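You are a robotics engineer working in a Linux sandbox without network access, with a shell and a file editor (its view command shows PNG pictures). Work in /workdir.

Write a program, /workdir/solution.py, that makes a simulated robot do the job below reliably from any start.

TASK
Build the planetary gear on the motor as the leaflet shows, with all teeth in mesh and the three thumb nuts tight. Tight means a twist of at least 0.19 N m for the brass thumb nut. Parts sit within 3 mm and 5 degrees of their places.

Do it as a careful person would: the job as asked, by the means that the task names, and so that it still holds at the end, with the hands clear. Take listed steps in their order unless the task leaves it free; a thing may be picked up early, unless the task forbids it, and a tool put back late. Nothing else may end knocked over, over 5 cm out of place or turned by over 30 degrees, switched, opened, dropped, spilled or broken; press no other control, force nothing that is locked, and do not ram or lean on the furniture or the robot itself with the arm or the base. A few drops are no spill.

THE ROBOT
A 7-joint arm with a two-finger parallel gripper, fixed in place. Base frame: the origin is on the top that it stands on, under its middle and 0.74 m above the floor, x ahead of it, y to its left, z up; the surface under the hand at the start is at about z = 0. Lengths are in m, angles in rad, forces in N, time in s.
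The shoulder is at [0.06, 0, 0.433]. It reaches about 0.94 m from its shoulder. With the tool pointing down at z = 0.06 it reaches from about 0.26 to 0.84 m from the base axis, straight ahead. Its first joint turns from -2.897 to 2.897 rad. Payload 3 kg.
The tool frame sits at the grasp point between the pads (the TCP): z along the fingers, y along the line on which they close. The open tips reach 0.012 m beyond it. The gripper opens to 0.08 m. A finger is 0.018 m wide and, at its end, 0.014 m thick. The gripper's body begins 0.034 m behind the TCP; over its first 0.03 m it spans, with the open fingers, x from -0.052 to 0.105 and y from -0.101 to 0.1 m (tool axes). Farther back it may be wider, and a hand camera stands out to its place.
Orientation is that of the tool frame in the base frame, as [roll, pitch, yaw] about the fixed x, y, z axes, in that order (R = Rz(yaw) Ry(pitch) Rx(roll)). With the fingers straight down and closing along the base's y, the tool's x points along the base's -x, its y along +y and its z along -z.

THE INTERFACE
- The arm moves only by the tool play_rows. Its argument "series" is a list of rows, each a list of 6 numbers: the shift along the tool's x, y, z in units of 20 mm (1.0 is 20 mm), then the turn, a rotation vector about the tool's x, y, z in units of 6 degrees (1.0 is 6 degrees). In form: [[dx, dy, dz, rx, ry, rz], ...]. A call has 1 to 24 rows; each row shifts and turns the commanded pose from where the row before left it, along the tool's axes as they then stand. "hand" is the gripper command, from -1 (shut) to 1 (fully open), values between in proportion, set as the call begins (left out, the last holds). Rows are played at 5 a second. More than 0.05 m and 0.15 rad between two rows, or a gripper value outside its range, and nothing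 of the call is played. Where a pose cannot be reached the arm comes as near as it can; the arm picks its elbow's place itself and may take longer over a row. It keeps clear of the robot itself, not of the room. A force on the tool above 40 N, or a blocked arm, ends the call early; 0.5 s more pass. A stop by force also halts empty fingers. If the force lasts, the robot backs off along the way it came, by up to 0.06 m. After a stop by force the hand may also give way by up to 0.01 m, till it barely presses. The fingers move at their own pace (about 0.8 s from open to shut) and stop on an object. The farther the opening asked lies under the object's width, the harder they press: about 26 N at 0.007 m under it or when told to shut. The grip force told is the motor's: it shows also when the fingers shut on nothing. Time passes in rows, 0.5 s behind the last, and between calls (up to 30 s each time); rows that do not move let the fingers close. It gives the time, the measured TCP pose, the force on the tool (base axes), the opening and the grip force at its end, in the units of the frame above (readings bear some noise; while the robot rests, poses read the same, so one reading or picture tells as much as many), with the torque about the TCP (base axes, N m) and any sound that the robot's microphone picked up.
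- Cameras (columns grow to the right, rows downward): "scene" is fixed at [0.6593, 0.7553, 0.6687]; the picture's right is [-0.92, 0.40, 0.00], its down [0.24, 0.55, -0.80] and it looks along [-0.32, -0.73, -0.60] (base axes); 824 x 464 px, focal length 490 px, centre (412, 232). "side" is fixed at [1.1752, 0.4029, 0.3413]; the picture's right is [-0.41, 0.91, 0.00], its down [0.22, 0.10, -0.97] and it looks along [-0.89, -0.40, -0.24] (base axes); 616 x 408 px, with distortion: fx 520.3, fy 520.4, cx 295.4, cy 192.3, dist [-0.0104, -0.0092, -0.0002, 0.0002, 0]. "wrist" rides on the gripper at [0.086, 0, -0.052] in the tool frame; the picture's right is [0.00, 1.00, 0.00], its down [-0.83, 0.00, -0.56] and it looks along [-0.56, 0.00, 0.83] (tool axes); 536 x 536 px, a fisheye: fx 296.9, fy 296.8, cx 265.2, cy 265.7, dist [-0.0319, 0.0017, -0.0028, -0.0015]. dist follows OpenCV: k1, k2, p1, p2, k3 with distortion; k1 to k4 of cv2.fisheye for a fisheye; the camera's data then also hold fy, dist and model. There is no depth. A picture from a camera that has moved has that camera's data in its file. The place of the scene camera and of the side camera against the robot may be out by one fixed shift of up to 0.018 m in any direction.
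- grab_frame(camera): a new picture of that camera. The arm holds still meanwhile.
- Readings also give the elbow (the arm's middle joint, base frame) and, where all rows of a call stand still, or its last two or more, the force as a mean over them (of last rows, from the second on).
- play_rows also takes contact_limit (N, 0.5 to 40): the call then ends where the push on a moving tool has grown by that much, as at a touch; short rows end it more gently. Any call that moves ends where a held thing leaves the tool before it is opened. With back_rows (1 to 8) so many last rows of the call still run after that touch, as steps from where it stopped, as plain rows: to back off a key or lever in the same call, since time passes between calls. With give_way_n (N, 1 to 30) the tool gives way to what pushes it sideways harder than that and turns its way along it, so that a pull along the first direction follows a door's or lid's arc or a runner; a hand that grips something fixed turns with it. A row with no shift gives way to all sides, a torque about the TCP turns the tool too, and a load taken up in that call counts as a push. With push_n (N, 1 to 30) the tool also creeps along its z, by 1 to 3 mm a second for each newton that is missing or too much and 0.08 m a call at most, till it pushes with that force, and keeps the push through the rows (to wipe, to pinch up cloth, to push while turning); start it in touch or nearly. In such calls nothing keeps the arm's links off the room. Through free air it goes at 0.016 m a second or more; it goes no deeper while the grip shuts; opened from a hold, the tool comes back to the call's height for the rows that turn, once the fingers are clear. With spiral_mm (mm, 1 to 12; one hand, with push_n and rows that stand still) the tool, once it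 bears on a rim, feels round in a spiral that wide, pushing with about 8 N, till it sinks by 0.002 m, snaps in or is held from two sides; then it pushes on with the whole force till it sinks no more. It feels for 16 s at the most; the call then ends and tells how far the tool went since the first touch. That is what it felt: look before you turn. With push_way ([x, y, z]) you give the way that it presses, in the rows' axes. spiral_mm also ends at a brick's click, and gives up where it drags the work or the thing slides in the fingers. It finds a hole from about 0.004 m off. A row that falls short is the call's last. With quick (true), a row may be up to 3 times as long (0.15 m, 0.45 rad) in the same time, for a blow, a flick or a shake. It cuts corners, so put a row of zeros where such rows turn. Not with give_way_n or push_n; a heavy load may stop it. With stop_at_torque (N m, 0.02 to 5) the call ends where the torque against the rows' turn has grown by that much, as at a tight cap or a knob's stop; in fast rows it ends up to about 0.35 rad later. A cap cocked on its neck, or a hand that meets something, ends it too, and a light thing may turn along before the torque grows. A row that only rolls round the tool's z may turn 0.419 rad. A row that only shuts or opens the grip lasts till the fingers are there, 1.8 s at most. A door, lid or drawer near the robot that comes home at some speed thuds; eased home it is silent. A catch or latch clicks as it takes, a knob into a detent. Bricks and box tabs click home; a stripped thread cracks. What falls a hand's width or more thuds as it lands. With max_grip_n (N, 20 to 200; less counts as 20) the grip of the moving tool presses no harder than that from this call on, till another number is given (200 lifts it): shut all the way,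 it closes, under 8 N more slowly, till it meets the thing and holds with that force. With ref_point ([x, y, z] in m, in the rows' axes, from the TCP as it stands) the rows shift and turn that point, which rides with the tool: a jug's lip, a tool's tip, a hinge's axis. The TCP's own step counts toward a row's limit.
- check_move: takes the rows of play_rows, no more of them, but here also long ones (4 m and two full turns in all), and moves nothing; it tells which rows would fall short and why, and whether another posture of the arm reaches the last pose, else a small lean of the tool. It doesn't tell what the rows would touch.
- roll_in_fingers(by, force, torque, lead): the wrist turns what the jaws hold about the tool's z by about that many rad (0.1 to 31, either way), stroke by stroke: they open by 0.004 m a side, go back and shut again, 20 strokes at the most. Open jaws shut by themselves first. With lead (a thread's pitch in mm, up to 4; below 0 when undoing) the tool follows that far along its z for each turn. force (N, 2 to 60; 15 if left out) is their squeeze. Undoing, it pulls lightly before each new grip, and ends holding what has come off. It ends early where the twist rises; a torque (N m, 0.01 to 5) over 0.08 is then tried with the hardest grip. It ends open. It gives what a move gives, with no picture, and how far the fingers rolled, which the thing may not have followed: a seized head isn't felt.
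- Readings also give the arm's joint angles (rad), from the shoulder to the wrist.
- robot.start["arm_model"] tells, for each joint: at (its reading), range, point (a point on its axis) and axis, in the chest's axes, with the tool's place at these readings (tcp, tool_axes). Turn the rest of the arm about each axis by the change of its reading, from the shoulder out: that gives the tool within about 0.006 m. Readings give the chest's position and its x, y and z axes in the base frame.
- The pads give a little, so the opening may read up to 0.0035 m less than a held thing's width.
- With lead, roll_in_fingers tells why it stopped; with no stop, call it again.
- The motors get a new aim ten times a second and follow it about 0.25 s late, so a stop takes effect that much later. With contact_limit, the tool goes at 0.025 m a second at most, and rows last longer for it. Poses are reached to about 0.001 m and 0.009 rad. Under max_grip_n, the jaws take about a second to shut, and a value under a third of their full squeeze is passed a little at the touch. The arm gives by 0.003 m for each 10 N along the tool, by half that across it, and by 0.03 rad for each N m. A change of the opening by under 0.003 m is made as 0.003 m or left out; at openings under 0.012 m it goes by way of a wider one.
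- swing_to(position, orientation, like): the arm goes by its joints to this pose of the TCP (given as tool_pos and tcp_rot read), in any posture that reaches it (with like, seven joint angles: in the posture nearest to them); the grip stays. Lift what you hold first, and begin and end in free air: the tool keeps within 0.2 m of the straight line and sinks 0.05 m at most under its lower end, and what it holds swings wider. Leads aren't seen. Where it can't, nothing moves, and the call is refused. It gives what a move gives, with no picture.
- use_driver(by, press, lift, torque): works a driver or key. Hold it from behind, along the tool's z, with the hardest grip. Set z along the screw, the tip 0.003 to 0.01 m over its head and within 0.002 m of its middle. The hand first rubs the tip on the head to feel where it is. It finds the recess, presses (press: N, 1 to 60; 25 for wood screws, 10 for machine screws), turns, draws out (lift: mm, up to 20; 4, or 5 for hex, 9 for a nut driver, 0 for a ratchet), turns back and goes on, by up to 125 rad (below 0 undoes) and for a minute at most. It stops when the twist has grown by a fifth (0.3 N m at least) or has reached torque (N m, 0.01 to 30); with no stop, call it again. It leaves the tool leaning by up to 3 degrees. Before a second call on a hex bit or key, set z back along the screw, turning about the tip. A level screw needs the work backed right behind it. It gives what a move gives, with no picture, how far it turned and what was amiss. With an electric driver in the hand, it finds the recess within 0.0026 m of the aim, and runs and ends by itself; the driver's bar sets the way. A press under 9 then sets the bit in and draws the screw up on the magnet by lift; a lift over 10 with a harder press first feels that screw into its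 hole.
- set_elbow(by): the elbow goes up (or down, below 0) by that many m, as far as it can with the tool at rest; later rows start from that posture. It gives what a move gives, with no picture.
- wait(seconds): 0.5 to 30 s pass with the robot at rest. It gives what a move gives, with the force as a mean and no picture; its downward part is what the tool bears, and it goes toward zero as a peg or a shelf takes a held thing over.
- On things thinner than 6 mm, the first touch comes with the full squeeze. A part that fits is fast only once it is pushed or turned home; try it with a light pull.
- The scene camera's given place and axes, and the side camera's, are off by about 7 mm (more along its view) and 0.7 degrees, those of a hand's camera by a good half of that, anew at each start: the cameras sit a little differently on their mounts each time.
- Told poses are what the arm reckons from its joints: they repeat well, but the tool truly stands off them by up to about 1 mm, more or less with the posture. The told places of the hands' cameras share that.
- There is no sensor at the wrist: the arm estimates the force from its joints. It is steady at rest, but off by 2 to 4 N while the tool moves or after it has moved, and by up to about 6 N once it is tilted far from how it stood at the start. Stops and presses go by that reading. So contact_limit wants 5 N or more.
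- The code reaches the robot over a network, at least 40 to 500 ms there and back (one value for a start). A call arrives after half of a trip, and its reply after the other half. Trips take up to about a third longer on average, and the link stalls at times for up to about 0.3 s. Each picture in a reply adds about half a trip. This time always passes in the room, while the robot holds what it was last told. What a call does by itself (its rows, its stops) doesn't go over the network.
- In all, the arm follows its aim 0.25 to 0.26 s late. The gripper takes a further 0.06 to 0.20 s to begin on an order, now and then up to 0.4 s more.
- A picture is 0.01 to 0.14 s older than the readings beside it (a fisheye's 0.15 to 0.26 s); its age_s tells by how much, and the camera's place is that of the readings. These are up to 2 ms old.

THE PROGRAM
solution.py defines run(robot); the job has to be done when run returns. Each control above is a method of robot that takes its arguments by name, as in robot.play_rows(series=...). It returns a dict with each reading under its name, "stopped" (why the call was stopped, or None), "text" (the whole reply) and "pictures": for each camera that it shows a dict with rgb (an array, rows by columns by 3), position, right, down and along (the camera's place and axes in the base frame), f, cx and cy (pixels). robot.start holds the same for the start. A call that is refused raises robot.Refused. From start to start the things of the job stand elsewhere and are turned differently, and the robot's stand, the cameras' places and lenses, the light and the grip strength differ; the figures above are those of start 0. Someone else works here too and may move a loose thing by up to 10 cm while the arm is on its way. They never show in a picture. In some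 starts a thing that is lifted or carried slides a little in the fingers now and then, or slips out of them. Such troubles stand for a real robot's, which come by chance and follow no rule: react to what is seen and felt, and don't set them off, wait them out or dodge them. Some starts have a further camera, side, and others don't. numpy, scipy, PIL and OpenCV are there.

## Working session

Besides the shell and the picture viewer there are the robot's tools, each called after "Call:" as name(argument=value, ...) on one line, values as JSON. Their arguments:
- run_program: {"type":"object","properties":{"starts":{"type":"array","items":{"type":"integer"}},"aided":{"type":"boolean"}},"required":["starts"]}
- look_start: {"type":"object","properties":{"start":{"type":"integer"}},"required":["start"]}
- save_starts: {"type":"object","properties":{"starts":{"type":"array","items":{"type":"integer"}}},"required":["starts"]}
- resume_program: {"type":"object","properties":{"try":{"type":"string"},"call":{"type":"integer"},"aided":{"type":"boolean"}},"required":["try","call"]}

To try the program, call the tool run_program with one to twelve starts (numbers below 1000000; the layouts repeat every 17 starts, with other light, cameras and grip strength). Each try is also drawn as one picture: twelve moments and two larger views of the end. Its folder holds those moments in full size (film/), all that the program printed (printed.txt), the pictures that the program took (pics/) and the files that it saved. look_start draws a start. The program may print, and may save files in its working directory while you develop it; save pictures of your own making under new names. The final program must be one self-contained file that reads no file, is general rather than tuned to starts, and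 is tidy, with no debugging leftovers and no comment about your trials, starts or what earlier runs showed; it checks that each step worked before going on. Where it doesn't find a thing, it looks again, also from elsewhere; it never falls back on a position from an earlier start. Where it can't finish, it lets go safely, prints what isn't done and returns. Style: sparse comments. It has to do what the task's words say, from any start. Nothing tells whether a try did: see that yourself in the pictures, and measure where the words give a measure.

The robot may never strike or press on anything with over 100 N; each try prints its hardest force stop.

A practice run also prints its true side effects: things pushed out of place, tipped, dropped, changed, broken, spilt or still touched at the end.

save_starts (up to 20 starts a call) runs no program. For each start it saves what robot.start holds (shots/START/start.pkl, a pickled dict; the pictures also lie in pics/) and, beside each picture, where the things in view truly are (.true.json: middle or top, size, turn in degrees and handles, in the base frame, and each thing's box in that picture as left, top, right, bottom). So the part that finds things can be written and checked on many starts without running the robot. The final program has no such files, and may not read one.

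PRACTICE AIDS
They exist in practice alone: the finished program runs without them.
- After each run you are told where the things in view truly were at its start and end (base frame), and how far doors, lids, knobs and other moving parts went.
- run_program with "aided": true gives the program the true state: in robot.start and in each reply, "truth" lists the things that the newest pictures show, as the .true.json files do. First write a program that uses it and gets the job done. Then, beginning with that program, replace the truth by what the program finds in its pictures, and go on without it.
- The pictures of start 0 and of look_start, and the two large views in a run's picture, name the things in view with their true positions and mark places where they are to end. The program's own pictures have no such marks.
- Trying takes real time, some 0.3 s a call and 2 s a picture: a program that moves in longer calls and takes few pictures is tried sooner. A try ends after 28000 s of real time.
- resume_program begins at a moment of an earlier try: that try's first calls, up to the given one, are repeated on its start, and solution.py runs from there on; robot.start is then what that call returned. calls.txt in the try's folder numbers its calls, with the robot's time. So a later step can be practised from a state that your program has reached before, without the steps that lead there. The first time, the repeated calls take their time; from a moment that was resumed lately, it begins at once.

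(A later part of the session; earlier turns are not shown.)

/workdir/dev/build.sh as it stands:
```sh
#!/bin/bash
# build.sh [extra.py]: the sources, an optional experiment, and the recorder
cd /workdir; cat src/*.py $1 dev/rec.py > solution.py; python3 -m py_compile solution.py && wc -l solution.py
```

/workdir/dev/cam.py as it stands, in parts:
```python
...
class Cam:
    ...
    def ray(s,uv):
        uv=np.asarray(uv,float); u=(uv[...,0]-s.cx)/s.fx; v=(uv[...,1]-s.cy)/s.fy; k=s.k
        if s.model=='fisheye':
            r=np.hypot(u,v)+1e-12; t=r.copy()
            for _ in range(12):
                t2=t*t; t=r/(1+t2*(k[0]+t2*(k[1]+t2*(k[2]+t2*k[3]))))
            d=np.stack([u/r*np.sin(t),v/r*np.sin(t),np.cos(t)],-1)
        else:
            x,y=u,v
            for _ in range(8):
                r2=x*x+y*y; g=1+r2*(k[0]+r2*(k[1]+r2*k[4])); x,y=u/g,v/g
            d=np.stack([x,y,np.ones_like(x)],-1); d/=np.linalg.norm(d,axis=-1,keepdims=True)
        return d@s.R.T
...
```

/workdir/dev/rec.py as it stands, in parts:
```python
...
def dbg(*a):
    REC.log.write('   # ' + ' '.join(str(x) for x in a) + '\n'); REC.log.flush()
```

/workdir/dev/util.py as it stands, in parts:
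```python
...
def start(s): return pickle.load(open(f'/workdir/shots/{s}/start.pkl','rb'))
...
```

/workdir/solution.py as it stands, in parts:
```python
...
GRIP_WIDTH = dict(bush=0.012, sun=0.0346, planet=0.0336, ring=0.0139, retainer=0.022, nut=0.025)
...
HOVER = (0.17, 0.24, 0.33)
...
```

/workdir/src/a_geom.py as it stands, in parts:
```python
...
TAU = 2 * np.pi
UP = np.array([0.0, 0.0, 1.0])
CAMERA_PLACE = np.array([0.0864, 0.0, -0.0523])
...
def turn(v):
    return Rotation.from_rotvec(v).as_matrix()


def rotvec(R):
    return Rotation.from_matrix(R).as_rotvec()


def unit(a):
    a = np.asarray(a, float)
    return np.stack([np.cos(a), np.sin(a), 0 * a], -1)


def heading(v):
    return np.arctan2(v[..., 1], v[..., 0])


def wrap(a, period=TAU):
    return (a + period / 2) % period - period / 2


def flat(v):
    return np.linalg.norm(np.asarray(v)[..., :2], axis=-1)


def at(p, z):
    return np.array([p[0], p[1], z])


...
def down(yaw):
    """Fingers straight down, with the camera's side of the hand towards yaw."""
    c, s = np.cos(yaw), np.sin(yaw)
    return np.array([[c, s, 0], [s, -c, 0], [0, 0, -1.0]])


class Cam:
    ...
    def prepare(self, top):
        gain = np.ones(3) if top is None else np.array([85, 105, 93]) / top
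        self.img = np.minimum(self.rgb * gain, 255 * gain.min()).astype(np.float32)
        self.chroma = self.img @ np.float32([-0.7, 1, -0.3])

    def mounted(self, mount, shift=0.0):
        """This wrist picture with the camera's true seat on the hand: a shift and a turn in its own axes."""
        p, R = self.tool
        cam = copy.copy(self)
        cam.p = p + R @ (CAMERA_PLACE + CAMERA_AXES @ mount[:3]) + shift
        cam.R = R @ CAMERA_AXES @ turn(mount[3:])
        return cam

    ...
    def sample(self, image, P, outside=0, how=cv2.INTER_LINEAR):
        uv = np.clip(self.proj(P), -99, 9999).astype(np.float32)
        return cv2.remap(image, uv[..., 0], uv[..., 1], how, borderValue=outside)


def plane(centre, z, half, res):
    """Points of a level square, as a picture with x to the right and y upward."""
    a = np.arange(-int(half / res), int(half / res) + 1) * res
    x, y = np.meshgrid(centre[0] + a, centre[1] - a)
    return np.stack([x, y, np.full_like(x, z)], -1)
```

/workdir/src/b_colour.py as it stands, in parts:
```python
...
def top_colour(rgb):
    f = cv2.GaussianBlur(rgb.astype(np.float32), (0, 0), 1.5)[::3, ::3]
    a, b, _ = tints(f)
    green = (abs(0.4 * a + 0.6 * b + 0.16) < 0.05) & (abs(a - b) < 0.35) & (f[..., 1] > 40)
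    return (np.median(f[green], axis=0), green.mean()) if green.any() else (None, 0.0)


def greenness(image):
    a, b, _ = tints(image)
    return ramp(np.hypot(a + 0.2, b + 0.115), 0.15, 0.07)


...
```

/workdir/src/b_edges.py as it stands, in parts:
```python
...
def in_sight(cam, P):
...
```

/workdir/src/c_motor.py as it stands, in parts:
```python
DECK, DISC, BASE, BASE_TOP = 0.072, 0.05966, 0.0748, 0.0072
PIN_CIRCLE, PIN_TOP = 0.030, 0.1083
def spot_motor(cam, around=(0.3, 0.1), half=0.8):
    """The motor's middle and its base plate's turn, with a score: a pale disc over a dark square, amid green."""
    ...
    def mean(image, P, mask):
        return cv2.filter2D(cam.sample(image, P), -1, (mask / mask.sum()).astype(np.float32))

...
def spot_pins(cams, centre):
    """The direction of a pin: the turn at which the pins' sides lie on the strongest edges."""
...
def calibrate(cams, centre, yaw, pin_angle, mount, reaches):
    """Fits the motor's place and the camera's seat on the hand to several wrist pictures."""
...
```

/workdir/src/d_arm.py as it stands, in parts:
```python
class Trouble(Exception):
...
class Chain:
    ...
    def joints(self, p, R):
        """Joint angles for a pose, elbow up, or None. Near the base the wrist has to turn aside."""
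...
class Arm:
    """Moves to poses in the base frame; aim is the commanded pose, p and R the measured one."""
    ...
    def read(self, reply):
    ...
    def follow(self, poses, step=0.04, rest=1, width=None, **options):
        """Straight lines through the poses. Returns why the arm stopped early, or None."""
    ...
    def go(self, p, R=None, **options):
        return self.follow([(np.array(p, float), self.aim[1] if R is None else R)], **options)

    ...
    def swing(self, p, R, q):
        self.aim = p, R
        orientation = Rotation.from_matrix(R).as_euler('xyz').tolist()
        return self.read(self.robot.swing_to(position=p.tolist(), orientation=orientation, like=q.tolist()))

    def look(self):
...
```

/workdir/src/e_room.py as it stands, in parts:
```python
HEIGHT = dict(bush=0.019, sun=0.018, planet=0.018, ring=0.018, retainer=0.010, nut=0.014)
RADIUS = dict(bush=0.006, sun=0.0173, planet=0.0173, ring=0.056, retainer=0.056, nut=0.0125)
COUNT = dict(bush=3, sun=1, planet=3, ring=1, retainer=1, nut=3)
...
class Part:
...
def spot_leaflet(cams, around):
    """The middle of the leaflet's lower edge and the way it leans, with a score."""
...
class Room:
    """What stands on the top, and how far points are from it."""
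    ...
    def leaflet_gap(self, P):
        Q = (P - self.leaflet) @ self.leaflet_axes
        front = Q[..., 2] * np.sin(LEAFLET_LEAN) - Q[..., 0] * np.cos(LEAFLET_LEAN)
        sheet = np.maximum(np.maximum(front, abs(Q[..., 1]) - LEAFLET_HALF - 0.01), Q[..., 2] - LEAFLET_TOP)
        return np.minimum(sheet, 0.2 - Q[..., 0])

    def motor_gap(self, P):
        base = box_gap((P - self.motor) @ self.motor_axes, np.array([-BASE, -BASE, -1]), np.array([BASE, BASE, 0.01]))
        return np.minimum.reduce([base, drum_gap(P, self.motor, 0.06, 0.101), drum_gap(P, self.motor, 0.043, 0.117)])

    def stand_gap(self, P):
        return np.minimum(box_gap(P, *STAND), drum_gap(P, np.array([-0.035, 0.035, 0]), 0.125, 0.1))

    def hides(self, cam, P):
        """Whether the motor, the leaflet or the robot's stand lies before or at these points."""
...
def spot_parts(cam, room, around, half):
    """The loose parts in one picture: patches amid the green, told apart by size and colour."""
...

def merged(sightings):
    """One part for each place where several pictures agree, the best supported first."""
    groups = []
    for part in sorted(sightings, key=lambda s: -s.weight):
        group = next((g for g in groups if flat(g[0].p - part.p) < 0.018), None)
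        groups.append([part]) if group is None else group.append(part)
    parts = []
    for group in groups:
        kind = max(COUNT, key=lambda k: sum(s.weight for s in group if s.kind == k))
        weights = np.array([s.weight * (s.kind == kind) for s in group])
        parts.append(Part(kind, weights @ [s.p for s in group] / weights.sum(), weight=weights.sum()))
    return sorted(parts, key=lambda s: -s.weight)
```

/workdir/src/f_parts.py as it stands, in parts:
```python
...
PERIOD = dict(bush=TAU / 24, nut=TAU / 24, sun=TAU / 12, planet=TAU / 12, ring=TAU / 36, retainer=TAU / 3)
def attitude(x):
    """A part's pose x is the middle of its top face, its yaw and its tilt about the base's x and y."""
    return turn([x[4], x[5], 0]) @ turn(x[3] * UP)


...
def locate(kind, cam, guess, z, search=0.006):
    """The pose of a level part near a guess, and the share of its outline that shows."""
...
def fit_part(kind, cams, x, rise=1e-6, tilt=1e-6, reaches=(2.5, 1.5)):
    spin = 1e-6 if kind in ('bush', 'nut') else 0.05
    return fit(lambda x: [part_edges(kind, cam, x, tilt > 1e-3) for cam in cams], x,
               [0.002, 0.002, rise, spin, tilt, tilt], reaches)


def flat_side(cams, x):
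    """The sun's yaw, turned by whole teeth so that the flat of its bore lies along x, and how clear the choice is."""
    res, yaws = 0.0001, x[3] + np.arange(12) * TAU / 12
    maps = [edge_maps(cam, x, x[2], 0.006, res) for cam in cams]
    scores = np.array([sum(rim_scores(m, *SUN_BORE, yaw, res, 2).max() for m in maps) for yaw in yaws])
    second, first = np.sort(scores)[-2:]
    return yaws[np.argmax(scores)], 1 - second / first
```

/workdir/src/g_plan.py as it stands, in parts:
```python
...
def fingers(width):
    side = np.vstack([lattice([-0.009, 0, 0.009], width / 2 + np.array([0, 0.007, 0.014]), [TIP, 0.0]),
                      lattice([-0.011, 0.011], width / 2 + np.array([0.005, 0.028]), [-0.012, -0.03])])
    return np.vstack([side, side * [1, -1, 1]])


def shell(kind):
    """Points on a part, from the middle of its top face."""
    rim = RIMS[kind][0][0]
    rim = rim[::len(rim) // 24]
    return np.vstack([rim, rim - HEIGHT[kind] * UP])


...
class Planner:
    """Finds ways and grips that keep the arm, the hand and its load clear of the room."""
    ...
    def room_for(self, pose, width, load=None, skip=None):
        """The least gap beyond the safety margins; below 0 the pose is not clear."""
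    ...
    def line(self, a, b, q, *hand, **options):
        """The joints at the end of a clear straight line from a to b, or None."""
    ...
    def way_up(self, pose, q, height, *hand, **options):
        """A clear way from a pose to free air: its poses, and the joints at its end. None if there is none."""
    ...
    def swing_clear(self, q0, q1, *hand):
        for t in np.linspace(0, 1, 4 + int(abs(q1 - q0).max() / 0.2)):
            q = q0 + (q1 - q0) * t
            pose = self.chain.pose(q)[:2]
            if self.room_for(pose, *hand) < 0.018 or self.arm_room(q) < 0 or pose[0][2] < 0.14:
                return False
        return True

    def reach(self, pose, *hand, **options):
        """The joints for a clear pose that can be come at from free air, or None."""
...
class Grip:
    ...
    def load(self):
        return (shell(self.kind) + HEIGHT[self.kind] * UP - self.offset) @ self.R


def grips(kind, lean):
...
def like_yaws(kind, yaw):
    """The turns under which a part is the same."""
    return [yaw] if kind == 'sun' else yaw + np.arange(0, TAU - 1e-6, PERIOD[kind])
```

```bash
cd /workdir; cat > src/h_bench.py <<'E'


LEANS = (0, -0.15, 0.15, -0.3, 0.3, -0.4, 0.4, -0.5, 0.5, -0.58, 0.6, 0.75)


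class Held:
    """A part in the fingers, in the tool's axes."""

    def __init__(self, kind, x, tool):
        p, R = tool
        self.kind, self.p, self.A = kind, R.T @ (x[:3] - p), R.T @ attitude(x)
        self.load = self.p + shell(kind) @ self.A.T

    def pose(self, tool):
        p, R = tool
        A = R @ self.A
        return np.r_[p + R @ self.p, heading(A[:, 0]), -A[1, 2], A[0, 2]]

    def tool(self, p, z, yaw):
        """The tool pose that holds the part level, with its underside at z."""
        R = turn(yaw * UP) @ self.A.T
        return at(p, z + HEIGHT[self.kind]) - R @ self.p, R


class Bench:
    """Looks the top over, and fetches parts from it."""

    def __init__(self, robot):
        self.robot, self.arm = robot, Arm(robot)
        self.left = dict(COUNT)
        self.held = self.room = self.plan = None

    def hand(self):
        return self.arm.width, None if self.held is None else self.held.load

    def travel(self, pose, skip=None):
        """Brings the tool to a clear pose. Returns whether it got there."""
        arm, plan, hand = self.arm, self.plan, self.hand()
        q = arm.chain.joints(*pose)
        if q is None:
            return False
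        if np.linalg.norm(pose[0] - arm.p) < 0.15:
            end = plan.line(arm.aim, pose, arm.q, *hand, skip=skip)
            if end is not None and abs(end - q).max() < 0.3 and abs(end - arm.q).max() < 0.8:
                return not arm.follow([pose]) and self.arrived()
        for height in HOVER:
            up = plan.way_up(arm.aim, arm.q, height, *hand, skip=skip)
            over = up and plan.way_up(pose, q, height, *hand, skip=skip)
            if over and (plan.swing_clear(up[1], over[1], *hand) or height == HOVER[-1]):
                if len(up[0]) > 1 and arm.follow(up[0][1:], rest=0):
                    return False
                return not (arm.swing(*over[0][-1], over[1]) or arm.follow(over[0][-2::-1])) and self.arrived()
        return False

    def arrived(self):
        arm = self.arm
        return np.linalg.norm(arm.p - arm.aim[0]) < 0.003 and np.linalg.norm(rotvec(arm.R.T @ arm.aim[1])) < 0.03

    def high_views(self, centre, yaws):
        arm, cams = self.arm, []
        for yaw in yaws:
            pose = at(centre, 0.35), down(heading(centre - arm.chain.shoulder) + yaw)
            q = arm.chain.joints(*pose)
            if q is not None and not (arm.swing(*pose, q) or arm.follow([])):
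                cams.append(arm.look())
        return cams

    def find_motor(self):
        arm = self.arm
        scene = Cam(self.robot.start['pictures']['scene'])
        scene.prepare(top_colour(scene.rgb)[0])
        _, centre, _ = spot_motor(scene)
        arm.follow([(at(arm.p, max(arm.p[2], 0.35)), arm.R), (at(centre, 0.35), arm.R)], rest=0)
        cams = self.high_views(centre, np.radians([90, 180, 270, 360]))
        for cam in cams:
            cam.prepare(arm.top)
        score, centre, yaw = max((spot_motor(cam, centre, 0.25) for cam in cams), key=lambda found: found[0])
        dbg('motor', score, centre, yaw)
        return cams, centre, yaw

    def survey(self):
        arm = self.arm
        cams, centre, yaw = self.find_motor()
        centre, yaw, _, arm.mount, share = calibrate(cams, centre, yaw, None, arm.mount, (8, 5, 3, 2))
        cams = [cam.mounted(arm.mount) for cam in cams]
        score, leaflet, back = spot_leaflet(cams, centre)
        dbg('high', centre, yaw, share, 'leaflet', score, leaflet, back)
        self.room = Room(centre, yaw, leaflet, back)
        self.plan = Planner(arm.chain, self.room)
        close = []
        for a in np.radians([360, 315, 270, 225, 180, 135, 90]):
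            R = down(heading(centre - arm.chain.shoulder) + a)
            pose = at(centre, 0.15) - 0.015 * R[:, 0], R
            if self.plan.reach(pose, arm.width) is not None and self.travel(pose):
                close.append(arm.look())
        centre, yaw, _, arm.mount, _ = calibrate(cams + close, centre, yaw, None, arm.mount, (6, 3))
        pin = spot_pins([cam.mounted(arm.mount) for cam in close], centre)
        centre, yaw, pin, arm.mount, share = calibrate(cams + close, centre, yaw, pin, arm.mount, (3, 2, 1.5))
        pins = pin + np.arange(3) * TAU / 3
        self.pins = np.roll(pins, -np.argmin(abs(wrap(pins - yaw, TAU / 4))))
        self.room.motor = self.centre = centre
        dbg('close', len(close), centre, np.degrees(yaw), np.degrees(self.pins), arm.mount, share)
        self.chart([cam.mounted(arm.mount) for cam in cams])

    def chart(self, cams):
        found = merged([part for cam in cams for part in spot_parts(cam, self.room, self.centre, 0.62)])
        self.room.parts = [part for kind in COUNT for part in [s for s in found if s.kind == kind][:self.left[kind]]]
        dbg('chart', [(s.kind, s.p[:2]) for s in self.room.parts])

    def view_poses(self, p, low):
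        """Poses from which the camera looks down on p, the steepest first."""
        arm = self.arm
        ahead = heading(p - arm.chain.shoulder)
        yaws = sorted(ahead + np.arange(12) * TAU / 12, key=lambda a: abs(wrap(a - ahead - np.pi)))
        for height, slant, lean in ((low, 0.25, 0), (low, 0.6, 0), (low + 0.06, 0.3, 0), (low + 0.06, 0.7, 0),
                                    (low + 0.06, 0.5, 0.3), (low + 0.14, 0.5, 0), (low + 0.14, 0.8, 0.3)):
            for yaw in yaws:
                R = down(yaw) @ turn([0, lean, 0])
                eye = at(p, height) + height * np.tan(slant) * unit(yaw)
                sight = np.linspace(eye, at(p, 0.02), 12)
                if self.room.motor_gap(sight).min() > 0.015 and self.room.leaflet_gap(sight).min() > 0.015:
                    yield eye - R @ CAMERA_PLACE, R

    def inspect(self, part):
        """Looks at a part from above and notes its place and turn. Returns whether it is there."""
        arm, kind = self.arm, part.kind
        poses = (pose for pose in self.view_poses(part.p, 0.17 if RADIUS[kind] > 0.03 else 0.115)
                 if self.plan.reach(pose, arm.width) is not None)
        for _, pose in zip(range(3), poses):
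            if not self.travel(pose):
                continue
            cam = arm.look()
            x, share = locate(kind, cam, part.p, HEIGHT[kind], 0.012)
            dbg('inspect', kind, part.p[:2], x, share)
            if share < 0.45:
                continue
            part.p, part.yaw = at(x, 0.0), x[3]
            if kind == 'sun':
                part.yaw, clear = flat_side([cam], x)
                dbg('flat', np.degrees(part.yaw), clear)
            return True
        return False

    def choose_grip(self, part, fits):
        """The best grip that is clear on the top; fits tells whether a grip can also set the part in its place."""
        arm, plan, width = self.arm, self.plan, GRIP_WIDTH[part.kind]
        for lean in LEANS:
            options = []
            for grip in grips(part.kind, lean):
                final = grip.final and fits(grip)
                for yaw in like_yaws(part.kind, part.yaw):
                    pose = grip.pose(part.p, yaw)
                    gap = plan.room_for(pose, width + 0.012, skip=part)
                    away = abs(wrap(heading(pose[1][:, 0]) - heading(arm.R[:, 0])))
                    if gap >= 0:
                        options.append((-final + 0.05 * away - 30 * min(gap, 0.015), final, grip, yaw, pose))
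            for _, final, grip, yaw, pose in sorted(options, key=lambda o: o[0]):
                q = plan.reach(pose, width + 0.012, skip=part)
                if q is not None and plan.way_up(pose, q, HOVER[0], width, grip.load(), skip=part):
                    return grip, yaw, final
        raise Trouble(f'no room to take the {part.kind}')

    def take(self, part, grip, yaw):
        """Grips a part. Returns whether it is in the fingers."""
        arm, kind, width = self.arm, part.kind, GRIP_WIDTH[part.kind]
        p, R = grip.pose(part.p, yaw)
        arm.follow([], rest=1, width=width + 0.012)
        arm.width = width + 0.012
        way, _ = self.plan.way_up((p, R), arm.chain.joints(p, R), HOVER[0], arm.width, skip=part)
        if not self.travel(way[1], part):
            return False
        x, share = locate(kind, arm.look(), part.p, HEIGHT[kind], 0.004)
        dbg('before', x, share)
        if share < 0.35:
            return False
        yaw += wrap(x[3] - yaw, PERIOD[kind]) * (kind not in ('bush', 'nut'))
        p, R = grip.pose(x, yaw)
        stopped = arm.follow([(way[1][0] + p - way[0][0], R), (p, R)], step=0.004, contact_limit=7)
        if not stopped:
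            arm.grip(0.0)
            cam = arm.look()
            x[:2] += R[:2, 1] * ((arm.p - p) @ R[:, 1])
            x, share = fit_part(kind, [cam], np.r_[x[:3], yaw, 0, 0], reaches=(4, 2.5, 1.5))
            dbg('gripped', x, share, np.degrees(x[3] - yaw), arm.width)
            if abs(arm.width - width + 0.001) < 0.003 and share > 0.3:
                self.held = Held(kind, x, cam.tool)
                self.room.parts.remove(part)
                arm.go(way[1][0], step=0.01)
                return True
            arm.grip(width + 0.012)
        arm.go(*way[1])
        return False
E
cat > src/i_job.py <<'E'


SEAT = dict(bush=DECK, sun=DECK, planet=DECK, ring=DECK, retainer=DECK + 0.019, nut=DECK + 0.029)
ABOVE = 0.119


class Job(Bench):
    def places(self, kind, n):
        """Where the n-th part of a kind belongs, and the turns that it may have there."""
        pin = self.pins[n]
        if kind == 'sun':
            return self.centre, [pin]
        if kind == 'ring':
            return self.centre, self.pins + TAU / 6
        if kind == 'retainer':
            return self.centre, self.pins
        return self.centre + PIN_CIRCLE * unit(pin), pin + np.array([np.pi, 0]) - (kind == 'planet') * TAU / 24

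    def way_in(self, held, p, yaws):
        """The turn for which the hand is clear of the leaflet and within reach over the place, or None."""
        options = []
        for yaw in yaws:
            pose = held.tool(p, ABOVE, yaw)
            q = self.plan.reach(pose, GRIP_WIDTH[held.kind], held.load)
            if q is not None:
                options.append((abs(q[4]) + 0.1 * len(options), yaw))
        return min(options)[1] if options else None

    def fetch(self, kind, p, yaws):
        def fits(grip):
            return self.way_in(Held(kind, np.r_[0, 0, HEIGHT[kind], 0, 0, 0], grip.pose((0, 0), 0)), p, yaws) is not None

        for _ in range(5):
            part = min((s for s in self.room.parts if s.kind == kind), key=lambda s: flat(s.p - self.centre))
            if not self.inspect(part):
                raise Trouble('gone')
            grip, yaw, final = self.choose_grip(part, fits)
            if not self.take(part, grip, yaw):
                continue
            if final:
                return
            self.stage()
        raise Trouble('cannot fetch')

    def stage(self):
        """Sets the held part down where there is room all round it."""
        arm, held, room = self.arm, self.held, self.room
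        P = plane(self.centre, 0.0, 0.4, 0.02).reshape(-1, 3)
        free = np.min([room.motor_gap(P) - 0.06, room.leaflet_gap(P) - 0.1, room.stand_gap(P) - 0.1,
                       0.13 - abs(flat(P - arm.chain.shoulder) - 0.43)]
                      + [flat(P - s.p) - RADIUS[s.kind] - 0.02 for s in room.parts], 0) - RADIUS[held.kind]
        cost = 0.1 * flat(P - self.centre) - np.minimum(free, 0.04)
        for i in np.argsort(cost)[:30]:
            for yaw in held.pose(arm.aim)[3] + np.radians([0, 45, -45, 90, -90, 135, -135, 180]):
                pose = held.tool(P[i], 0.0, yaw)
                if self.plan.reach(pose, arm.width + 0.012, held.load) is not None:
                    above = pose[0] + 0.025 * UP, pose[1]
                    self.travel(above)
                    arm.go(pose[0] + 0.005 * UP, step=0.01, rest=0)
                    arm.go(pose[0] - 0.001 * UP, step=0.001, contact_limit=5)
                    arm.grip(arm.width + 0.012)
                    self.held = None
                    arm.go(*above)
                    room.parts.append(Part(held.kind, P[i]))
                    return
        raise Trouble('no free place')

    def mount(self, kind, n):
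        arm = self.arm
        p, yaws = self.places(kind, n)
        self.fetch(kind, p, yaws)
        held = self.held
        yaw = self.way_in(held, p, yaws)
        self.travel(held.tool(p, ABOVE, yaw))
        cam = arm.look()
        x0 = held.pose(cam.tool)
        x, share = fit_part(kind, [cam], x0)
        dbg('in hand', (x - x0) * 1000, share)
        self.insert(held, p, yaw)
        arm.grip(arm.width + 0.008)
        self.held = None
        arm.go(at(arm.aim[0], 0.14))
        x, share = locate(kind, arm.look(), p, SEAT[kind] + HEIGHT[kind], 0.004)
        dbg('placed', kind, (x[:2] - p[:2]) * 1000, np.degrees(wrap(x[3] - yaw, PERIOD[kind])), share)
        self.left[kind] -= 1

    def insert(self, held, p, yaw):
        arm, kind = self.arm, held.kind
        entry = dict(sun=0.0885, ring=0.09, planet=0.091).get(kind, PIN_TOP)
        arm.go(*held.tool(p, max(entry, 0.1) + 0.004, yaw), step=0.002, contact_limit=6)
        dbg('off', (held.pose((arm.p, arm.R))[:3] - at(p, HEIGHT[kind])) * 1000)
        if kind == 'nut':
            stopped = arm.go(*held.tool(p, PIN_TOP - 0.003, yaw), step=0.0005, contact_limit=5)
            dbg('off', (held.pose((arm.p, arm.R))[:3] - at(p, HEIGHT[kind])) * 1000)
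            for _ in range(3):
                r = self.robot.roll_in_fingers(by=30, force=15, torque=0.3, lead=1.0)
                dbg(r['text'][:600])
                arm.read(r)
                arm.aim = arm.p, arm.R
            return
        for z in np.arange(max(entry, 0.1), SEAT[kind] - 0.0045, -0.004):
            stopped = arm.go(*held.tool(p, max(z, SEAT[kind] - 0.001), yaw), step=0.001, contact_limit=6)
            dbg('off', (held.pose((arm.p, arm.R))[:3] - at(p, HEIGHT[kind])) * 1000)
            if stopped:
                break


def run(robot):
    job = Job(robot)
    job.survey()
    for kind in COUNT:
        for n in range(COUNT[kind]):
            job.mount(kind, n)
E
dev/build.sh
```

```text
1164 solution.py
```

Call:
run_program(starts=[9], aided=true)

```text
start 9: the program crashed; ended at 174 s after 108 calls; force stops 0; side effects: none; picture: runs/012_start9/film.png
truly, at the start (base frame, m): sun gear middle [0.689, 0.002, 0.009], turned 167.0 degrees; ring gear middle [0.307, 0.119, 0.009], turned 62.0 degrees; retainer middle [0.146, -0.24, 0.005], turned -152.0 degrees; brass bush middle [0.816, 0.011, 0.01], turned 141.0 degrees; planet gear middle [0.508, -0.18, 0.009], turned -49.0 degrees; brass bush middle [0.789, -0.106, 0.01], turned 172.0 degrees; planet gear middle [0.582, 0.087, 0.009], turned 50.0 degrees; brass bush middle [0.777, -0.047, 0.01], turned -97.0 degrees; planet gear middle [0.635, -0.093, 0.009], turned 129.0 degrees; brass thumb nut middle [0.758, 0.145, 0.007], turned -111.0 degrees; brass thumb nut middle [0.572, -0.012, 0.007], turned -70.0 degrees; brass thumb nut middle [0.486, 0.126, 0.007], turned 147.0 degrees; leaflet middle [0.38, 0.312, 0.133], turned -2.0 degrees
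truly, at the end (base frame, m): sun gear middle [0.689, 0.002, 0.009], turned 167.0 degrees; ring gear middle [0.307, 0.119, 0.009], turned 62.0 degrees; retainer middle [0.146, -0.24, 0.005], turned -152.0 degrees; brass bush middle [0.816, 0.011, 0.01], turned 141.0 degrees; planet gear middle [0.508, -0.18, 0.009], turned -49.0 degrees; brass bush middle [0.789, -0.106, 0.01], turned 172.0 degrees; planet gear middle [0.582, 0.087, 0.009], turned 50.0 degrees; brass bush middle [0.38, -0.205, 0.01], turned -97.0 degrees; planet gear middle [0.635, -0.093, 0.009], turned 129.0 degrees; brass thumb nut middle [0.758, 0.145, 0.007], turned -111.0 degrees; brass thumb nut middle [0.572, -0.012, 0.007], turned -70.0 degrees; brass thumb nut middle [0.486, 0.126, 0.007], turned 147.0 degrees
Traceback (most recent call last):
  File "solution.py", line 1162, in run
    _main(REC)
    ~~~~~^^^^^
  File "solution.py", line 1127, in run
    job.mount(kind, n)
    ~~~~~~~~~^^^^^^^^^
  File "solution.py", line 1085, in mount
    self.fetch(kind, p, yaws)
    ~~~~~~~~~~^^^^^^^^^^^^^^^
  File "solution.py", line 1057, in fetch
    raise Trouble('cannot fetch')
<run_path>.Trouble: cannot fetch
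```

```bash
cd /workdir; cat > dev/lg.sh <<'E'
#!/bin/bash
# lg.sh run from to : compact log
d=$(ls -d /workdir/runs/$(printf %03d ${1%_*})_start$([[ $1 == *_* ]] && echo ${1#*_} || echo '*') | head -1)
awk -v a=${2:-0} -v b=${3:-99999} '{ if ($1 != "#") n=$1; if (n>=a && n<=b) print }' $d/log.txt | sed -E 's/ [a-z_>]*>([a-z_]+>[a-z_]+) / \1 /; s/np.float64//g; s/array//g; s/([0-9]\.[0-9]{4})[0-9]+/\1/g; s/, /,/g; s/ \{\}//; s/ T\[[^]]*\]//' | cut -c1-${W:-200}
E
chmod +x dev/lg.sh; W=600 dev/lg.sh 12 | grep '#'; dev/lg.sh 12 45 66
```

```text
   # motor 0.6938 [ 0.396 -0.02   0.   ] 0.0
   # high [ 0.4006 -0.0253  0.    ] -0.0074 0.6544 leaflet 0.5754 [0.3867 0.2071 0.    ] 1.5446
   # close 7 [ 0.4005 -0.0246  0.    ] 0.5758 [ 90.5714 210.5714 330.5714] [-0.0026 -0.004  -0.0018 -0.0018  0.0147 -0.0088] 0.7670
   # chart [('bush',([ 0.7803,-0.0433])),('bush',([ 0.7926,-0.1028])),('bush',([0.819 ,0.0154])),('sun',([0.692 ,0.0054])),('planet',([ 0.5116,-0.1804])),('planet',([0.5829,0.0899])),('planet',([ 0.6393,-0.091 ])),('ring',([0.3059,0.1195])),('retainer',([ 0.1454,-0.2349])),('nut',([0.4856,0.1273])),('nut',([ 0.5741,-0.0101])),('nut',([0.7576,0.1492]))]
   # inspect bush [ 0.7803 -0.0433] [ 0.7779 -0.0467  0.019   0.     -0.     -0.    ] 0.8536
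   # before [ 0.7779 -0.0461  0.019   0.      0.     -0.    ] 0.9268
   # gripped [ 0.7779 -0.0462  0.019   3.1416  0.     -0.    ] 0.6551 3.0533e-13 0.0108
   # inspect bush [ 0.3805 -0.2046] [ 0.3807 -0.205   0.019  -0.      0.      0.    ] 0.7439
   # before [ 0.3813 -0.2049  0.019  -0.      0.      0.    ] 0.9268
   # gripped [ 0.381  -0.205   0.019   2.3562  0.      0.    ] 0.8965 -3.8166e-13 0.011
   # inspect bush [ 0.3805 -0.2046] [ 0.3804 -0.2054  0.019   0.     -0.      0.    ] 0.8414
   # before [ 0.381  -0.2052  0.019  -0.      0.      0.    ] 0.9878
   # gripped [ 0.3818 -0.205   0.019   2.3562  0.      0.    ] 0.9310 1.0177e-13 0.011
   # inspect bush [ 0.3805 -0.2046] [ 0.3807 -0.2042  0.019  -0.     -0.      0.    ] 0.7682
   # before [ 0.3813 -0.2044  0.019  -0.      0.      0.    ] 0.8902
   # gripped [ 0.3813 -0.2046  0.019   2.3562  0.      0.    ] 0.9 -2.2899e-13 0.011
   # inspect bush [ 0.3805 -0.2046] [ 0.3807 -0.2049  0.019  -0.     -0.      0.    ] 0.7073
   # before [ 0.381  -0.2051  0.019  -0.      0.      0.    ] 0.9268
   # gripped [ 0.3806 -0.2048  0.019   2.3562  0.      0.    ] 0.9310 2.5444e-14 0.011
45 t86.5 swing travel>swing n0 p[380.1,-204.1,169.7] r[-3.138,0.0,-3.138] F[-0.4,0.2,-1.5] w0.0108 g44.7  
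46 t88.5 play_ stage>travel n6 p[380.5,-204.1,45.2] r[-3.14,0.0,-3.14] F[-1.7,1.5,1.1] w0.0108 g45.1  
47 t89.7 play_ fetch>stage n2 p[379.7,-204.8,25.2] r[-3.14,0.0,-3.14] F[-3.1,1.2,-0.2] w0.0108 g44.8  
48 t92.1 play_ fetch>stage n8 {'contact_limit': 5} p[380.3,-205.0,19.4] r[-3.14,0.0,-3.14] F[-0.2,0.9,0.5] w0.0108 g44.9 stopped in row 8: the force on the tool changed by as much as was asked; the co
49 t93.7 play_ stage>grip n3 {'hand': -0.4299} p[380.3,-205.0,19.4] r[-3.14,0.0,-3.14] F[-0.69,0.87,0.71] w0.0228 g0.0  
50 t94.8 play_ fetch>stage n2 p[380.5,-204.0,44.6] r[-3.14,0.0,-3.138] F[-2.6,1.2,-0.9] w0.0228 g0.1  
51 t96.8 play_ inspect>travel n6 p[429.0,-235.4,62.8] r[3.138,0.0,2.576] F[-1.5,2.2,-0.7] w0.0228 g0.1  
52 PIC mount>fetch>inspect>look
   # inspect bush [ 0.3805 -0.2046] [ 0.3807 -0.205   0.019  -0.      0.      0.    ] 0.7439
53 t98.4 play_ fetch>take n1 {'hand': -0.4} p[428.8,-235.4,62.7] r[3.138,0.0,2.578] F[-1.53,2.22,-0.8] w0.0228 g0.1  
54 t100.3 play_ take>travel n4 p[428.1,-234.8,170.7] r[3.138,0.002,2.578] F[-1.9,1.2,-1.7] w0.0228 g0.1  
55 t101.7 swing travel>swing n0 p[380.4,-205.0,170.0] r[-3.142,0.005,2.356] F[-0.3,1.9,-1.3] w0.0228 g0.1  
56 t103.6 play_ take>travel n6 p[380.5,-204.6,45.2] r[3.142,0.002,2.358] F[-1.01,0.87,-1.47] w0.0228 g0.1  
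57 PIC mount>fetch>take>look
   # before [ 0.3813 -0.2049  0.019  -0.      0.      0.    ] 0.9268
58 t106.6 play_ fetch>take n9 {'contact_limit': 7} p[381.1,-205.3,20.5] r[3.14,0.003,2.358] F[0.2,-0.2,0.1] w0.0228 g0.1  
59 t108.2 play_ take>grip n3 {'hand': -1.0} p[381.0,-205.2,20.5] r[3.14,0.003,2.358] F[0.27,-0.12,0.16] w0.011 g44.6  
60 PIC mount>fetch>take>look
   # gripped [ 0.381  -0.205   0.019   2.3562  0.      0.    ] 0.8965 -3.8166e-13 0.011
61 t110.2 play_ fetch>take n4 p[380.5,-205.0,45.0] r[3.142,0.003,2.358] F[-2.2,1.0,-0.6] w0.011 g45.2  
62 t111.5 play_ stage>travel n2 p[380.6,-205.1,45.0] r[3.14,0.003,2.358] F[-2.1,1.1,-0.6] w0.011 g45.0  
63 t112.8 play_ fetch>stage n3 p[380.6,-205.1,25.3] r[3.14,0.002,2.358] F[-1.4,0.1,-0.3] w0.011 g45.7  
64 t115.2 play_ fetch>stage n8 {'contact_limit': 5} p[380.9,-205.6,20.5] r[3.14,0.003,2.358] F[-0.9,0.6,0.5] w0.011 g44.6 stopped in row 8: the force on the tool changed by as much as was asked; the c
65 t116.9 play_ stage>grip n3 {'hand': -0.4250} p[380.9,-205.6,20.4] r[3.14,0.003,2.358] F[-0.81,0.57,0.34] w0.023 g0.0  
66 t118.2 play_ fetch>stage n2 p[380.7,-204.5,45.3] r[3.14,0.003,2.358] F[-1.6,0.6,-0.7] w0.023 g0.1  
```

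```bash
cd /workdir; python3 - <<'E'
s=open('src/i_job.py').read()
s=s.replace("ABOVE = 0.119","ABOVE = 0.124")
open('src/i_job.py','w').write(s)
s=open('src/h_bench.py').read()
s=s.replace("""        close = []
        for a in np.radians([360,""","""        ahead = heading(centre - arm.chain.shoulder)
        for side in (1, -1):
            pose = at(centre + 0.16 * unit(ahead + side * 1.3), 0.34), down(ahead + np.pi + side * 0.9)
            if self.plan.reach(pose, arm.width) is not None and self.travel(pose):
                cams.append(arm.look())
        close = []
        for a in np.radians([360,""")
s=s.replace("R = down(heading(centre - arm.chain.shoulder) + a)","R = down(ahead + a)")
open('src/h_bench.py','w').write(s)
E
dev/build.sh
```

```text
1169 solution.py
```

Call:
run_program(starts=[9], aided=true)

```text
start 9: the program crashed; ended at 163 s after 85 calls; force stops 0; side effects: none; picture: runs/013_start9/film.png
truly, at the start (base frame, m): sun gear middle [0.689, 0.002, 0.009], turned 167.0 degrees; ring gear middle [0.307, 0.119, 0.009], turned 62.0 degrees; retainer middle [0.146, -0.24, 0.005], turned -152.0 degrees; brass bush middle [0.816, 0.011, 0.01], turned 141.0 degrees; planet gear middle [0.508, -0.18, 0.009], turned -49.0 degrees; brass bush middle [0.789, -0.106, 0.01], turned 172.0 degrees; planet gear middle [0.582, 0.087, 0.009], turned 50.0 degrees; brass bush middle [0.777, -0.047, 0.01], turned -97.0 degrees; planet gear middle [0.635, -0.093, 0.009], turned 129.0 degrees; brass thumb nut middle [0.758, 0.145, 0.007], turned -111.0 degrees; brass thumb nut middle [0.572, -0.012, 0.007], turned -70.0 degrees; brass thumb nut middle [0.486, 0.126, 0.007], turned 147.0 degrees; leaflet middle [0.38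, 0.312, 0.133], turned -2.0 degrees
truly, at the end (base frame, m): sun gear middle [0.689, 0.002, 0.009], turned 167.0 degrees; ring gear middle [0.307, 0.119, 0.009], turned 62.0 degrees; retainer middle [0.146, -0.24, 0.005], turned -152.0 degrees; brass bush middle [0.816, 0.011, 0.01], turned 141.0 degrees; planet gear middle [0.508, -0.18, 0.009], turned -49.0 degrees; brass bush middle [0.822, -0.18, 0.01], turned 174.0 degrees; planet gear middle [0.582, 0.087, 0.009], turned 50.0 degrees; brass bush middle [0.4, 0.005, 0.082], turned -32.0 degrees; planet gear middle [0.635, -0.093, 0.009], turned 129.0 degrees; brass thumb nut middle [0.758, 0.145, 0.007], turned -111.0 degrees; brass thumb nut middle [0.572, -0.012, 0.007], turned -70.0 degrees; brass thumb nut middle [0.486, 0.126, 0.007], turned 147.0 degrees; sticky notes middle [0.95, 0.33, 0.005], turned -7.0 degrees
Traceback (most recent call last):
  File "solution.py", line 1167, in run
    _main(REC)
    ~~~~~^^^^^
  File "solution.py", line 1132, in run
    job.mount(kind, n)
    ~~~~~~~~~^^^^^^^^^
  File "solution.py", line 1090, in mount
    self.fetch(kind, p, yaws)
    ~~~~~~~~~~^^^^^^^^^^^^^^^
  File "solution.py", line 1055, in fetch
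    raise Trouble('gone')
<run_path>.Trouble: gone
```

```bash
cd /workdir; W=260 dev/lg.sh 13 | grep '#' | grep -v chart; dev/lg.sh 13 55 72
```

```text
   # motor 0.6952 [ 0.392 -0.02   0.   ] 0.0
   # high [ 0.4007 -0.0253  0.    ] -0.0069 0.6557 leaflet 0.5725 [0.3867 0.2072 0.    ] 1.5446
   # close 7 [ 0.4006 -0.0246  0.    ] 0.1160 [ 90.0369 210.0369 330.0369] [-0.0021 -0.0041 -0.0019 -0.0014  0.0109 -0.0019] 0.7564
   # inspect bush [ 0.7803 -0.0463] [ 0.7778 -0.0465  0.019  -0.     -0.     -0.    ] 0.7682
   # before [ 0.7775 -0.0464  0.019   0.     -0.     -0.    ] 0.9390
   # gripped [ 0.7777 -0.0468  0.019   3.1416  0.     -0.    ] 0.7758 8.3966e-13 0.011
   # in hand [-0.2659  0.021  -0.     -0.     -0.      0.    ] 0.7833
   # off [  0.285   -0.5089 113.1006]
   # off [  0.185   -0.6089 108.5006]
   # off [ -0.115   -0.2089 104.6006]
   # off [ -0.015   -0.3089 101.2006]
   # off [ 0.085  -0.2089 96.3006]
   # off [-0.115  -0.4089 92.8006]
   # off [ 0.485  -0.2089 88.8006]
   # off [ 0.385  -0.3089 84.8006]
   # off [ 0.485  -0.1089 80.6006]
   # off [ 0.385  -0.1089 76.4006]
   # off [ 0.485  -0.0089 72.5006]
   # off [ 0.485   0.0911 72.0006]
   # placed bush [-0.252  -0.5755] -0.0369 0.7926
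   # inspect bush [ 0.7919 -0.1057] [ 0.7898 -0.1055  0.019  -0.      0.     -0.    ] 0.8658
   # before [ 0.7859 -0.1015  0.019   0.     -0.      0.    ] 0.0121
   # inspect bush [ 0.7898 -0.1055] [ 0.7795 -0.0981  0.019  -0.      0.     -0.    ] 0.0365
   # inspect bush [ 0.7898 -0.1055] [ 0.7947 -0.0939  0.019   0.      0.      0.    ] 0.0121
   # inspect bush [ 0.7898 -0.1055] [ 0.7955 -0.1031  0.019   0.      0.      0.    ] 0.0
55 t114.1 play_ mount>insert n6 {'contact_limit': 6} p[400.5,4.6,127.9] r[3.14,0.004,-1.579] F[-1.9,1.1,-0.7] w0.011 g44.9  
   # off [  0.185   -0.6089 108.5006]
56 t116.1 play_ mount>insert n6 {'contact_limit': 6} p[400.2,5.0,124.0] r[3.14,0.004,-1.579] F[-3.4,-0.7,1.1] w0.011 g44.8  
   # off [ -0.115   -0.2089 104.6006]
57 t118.1 play_ mount>insert n6 {'contact_limit': 6} p[400.3,4.9,120.6] r[3.14,0.004,-1.579] F[-1.4,3.1,-1.5] w0.011 g45.0  
   # off [ -0.015   -0.3089 101.2006]
58 t120.0 play_ mount>insert n6 {'contact_limit': 6} p[400.4,5.0,115.7] r[3.14,0.004,-1.579] F[-1.1,0.3,0.7] w0.011 g44.3  
   # off [ 0.085  -0.2089 96.3006]
59 t121.9 play_ mount>insert n6 {'contact_limit': 6} p[400.2,4.8,112.2] r[3.14,0.004,-1.579] F[-2.6,0.2,0.8] w0.011 g45.1  
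   # off [-0.115  -0.4089 92.8006]
60 t123.9 play_ mount>insert n6 {'contact_limit': 6} p[400.8,5.0,108.2] r[3.14,0.004,-1.579] F[0.6,1.8,-1.6] w0.011 g44.9  
   # off [ 0.485  -0.2089 88.8006]
61 t125.8 play_ mount>insert n6 {'contact_limit': 6} p[400.7,4.9,104.2] r[3.14,0.004,-1.579] F[-1.5,1.2,1.1] w0.011 g44.9  
   # off [ 0.385  -0.3089 84.8006]
62 t127.8 play_ mount>insert n6 {'contact_limit': 6} p[400.8,5.1,100.0] r[3.14,0.004,-1.579] F[-1.5,0.6,0.3] w0.011 g44.8  
   # off [ 0.485  -0.1089 80.6006]
63 t129.7 play_ mount>insert n6 {'contact_limit': 6} p[400.7,5.1,95.8] r[3.14,0.004,-1.579] F[1.4,0.3,-0.5] w0.011 g44.2  
   # off [ 0.385  -0.1089 76.4006]
64 t131.6 play_ mount>insert n6 {'contact_limit': 6} p[400.8,5.2,91.9] r[3.14,0.004,-1.579] F[-2.0,0.9,-0.2] w0.011 g44.9  
   # off [ 0.485  -0.0089 72.5006]
65 t132.9 play_ mount>insert n3 {'contact_limit': 6} p[400.8,5.3,91.4] r[3.14,0.004,-1.579] F[-6.7,0.9,18.1] w0.011 g44.8  
   # off [ 0.485   0.0911 72.0006]
66 t134.5 play_ mount>grip n3 {'hand': -0.525} p[400.5,5.2,90.3] r[3.14,0.004,-1.571] F[-1.91,0.26,0.49] w0.019 g0.1  
67 t135.8 play_ mount n3 p[399.7,4.8,140.6] r[3.14,0.002,-1.571] F[-1.2,1.6,-0.4] w0.019 g0.0  
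68 PIC mount>look
   # placed bush [-0.252  -0.5755] -0.0369 0.7926
69 t137.8 play_ inspect>travel n2 p[400.3,5.2,170.4] r[3.14,0.002,-1.571] F[-1.5,-0.6,-1.6] w0.019 g0.0  
70 t141.6 swing travel>swing n0 p[826.8,-61.0,169.3] r[3.14,-0.002,-2.241] F[-2.7,0.0,0.1] w0.019 g0.0  
71 t143.4 play_ inspect>travel n5 p[826.7,-60.8,62.5] r[3.14,-0.002,-2.239] F[-0.76,0.28,-1.23] w0.019 g0.1  
72 PIC mount>fetch>inspect>look
   # inspect bush [ 0.7919 -0.1057] [ 0.7898 -0.1055  0.019  -0.      0.     -0.    ] 0.8658
```

```bash
cd /workdir; python3 - <<'E'
s=open('src/h_bench.py').read()
a=s.index("    def chart(self, cams):"); b=s.index("    def view_poses(")
s=s[:a]+'''    def chart(self, cams, around, half):
        """Brings the list of loose parts up to date with what these pictures show."""
        room = self.room
        found = merged([part for cam in cams for part in spot_parts(cam, room, around, half)])
        room.parts = [s for s in room.parts if not any(gone(cam, room, s) for cam in cams)]
        for part in found:
            if all(flat(part.p - s.p) > 0.018 for s in room.parts):
                room.parts.append(part)
                dbg('new', part.kind, part.p[:2], round(part.weight))

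    def look_round(self, p):
        """Looks at the top round p from two sides."""
        cams, seen = [], []
        for pose in self.view_poses(p, 0.26):
            if all(flat(pose[1][:, 0] - x) > 1.2 for x in seen) and self.plan.reach(pose, self.arm.width) is not None:
                seen.append(pose[1][:, 0])
                if self.travel(pose):
                    cams.append(self.arm.look())
                if len(seen) == 2:
                    break
        self.chart(cams, p, 0.2)

'''+s[b:]
s=s.replace("self.chart([cam.mounted(arm.mount) for cam in cams])","self.chart([cam.mounted(arm.mount) for cam in cams], centre, 0.62)")
s=s.replace("""            if share < 0.45:
                continue
""","""            if gone(cam, self.room, part):
                return False
            if share < 0.45:
                continue
""")
open('src/h_bench.py','w').write(s)
s=open('src/e_room.py').read()
s=s.replace("def merged(sightings):",'''def gone(cam, room, part):
    """Whether the picture shows bare top where a part was."""
    radius = dict(ring=0.051, retainer=0.008).get(part.kind, 0.6 * RADIUS[part.kind])
    P = (part.p + HEIGHT[part.kind] / 2 * UP + radius * unit(np.arange(16) * TAU / 16))[None]
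    if not in_sight(cam, P).all() or room.hides(cam, P).any() or flat(cam.p - part.p) > 1.5 * cam.p[2]:
        return False
    return greenness(cam.sample(cv2.GaussianBlur(cam.img, (0, 0), 0.7), P)).mean() > 0.9


def merged(sightings):''')
open('src/e_room.py','w').write(s)
s=open('src/i_job.py').read()
s=s.replace("""                raise Trouble('gone')
""","""                self.room.parts.remove(part)
                self.look_round(part.p)
                continue
""").replace("range(5):\n            part","range(8):\n            part")
open('src/i_job.py','w').write(s)
E
dev/build.sh
```

```text
1199 solution.py
```

Call:
run_program(starts=[9])

```text
start 9: the program ran to its end; ended at 1225 s after 357 calls; force stops 2, the hardest at 40 N; side effects: none; picture: runs/014_start9/film.png
truly, at the start (base frame, m): sun gear middle [0.689, 0.002, 0.009], turned 167.0 degrees; ring gear middle [0.307, 0.119, 0.009], turned 62.0 degrees; retainer middle [0.146, -0.24, 0.005], turned -152.0 degrees; brass bush middle [0.816, 0.011, 0.01], turned 141.0 degrees; planet gear middle [0.508, -0.18, 0.009], turned -49.0 degrees; brass bush middle [0.789, -0.106, 0.01], turned 172.0 degrees; planet gear middle [0.582, 0.087, 0.009], turned 50.0 degrees; brass bush middle [0.777, -0.047, 0.01], turned -97.0 degrees; planet gear middle [0.635, -0.093, 0.009], turned 129.0 degrees; brass thumb nut middle [0.758, 0.145, 0.007], turned -111.0 degrees; brass thumb nut middle [0.572, -0.012, 0.007], turned -70.0 degrees; brass thumb nut middle [0.486, 0.126, 0.007], turned 147.0 degrees; leaflet middle [0.38, 0.312, 0.133], turned -2.0 degrees
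truly, at the end (base frame, m): sun gear middle [0.615, -0.023, 0.009], turned -136.0 degrees; ring gear middle [0.4, -0.026, 0.081], turned 70.0 degrees; retainer middle [0.4, -0.016, 0.096], turned 0.0 degrees; brass bush middle [0.426, -0.04, 0.082], turned -176.0 degrees; planet gear middle [0.399, 0.005, 0.081], turned 73.0 degrees; brass bush middle [0.819, -0.046, 0.01], turned 38.0 degrees; planet gear middle [0.374, -0.04, 0.081], turned 75.0 degrees; brass bush middle [0.4, 0.005, 0.082], turned -14.0 degrees; planet gear middle [0.426, -0.041, 0.081], turned 106.0 degrees; brass thumb nut middle [0.426, -0.04, 0.108], turned -167.0 degrees; brass thumb nut middle [0.4, 0.005, 0.108], turned 28.0 degrees; brass thumb nut middle [0.374, -0.04, 0.107], turned -108.0 degrees; leaflet middle [0.38, 0.312, 0.133], turned -2.0 degrees
```

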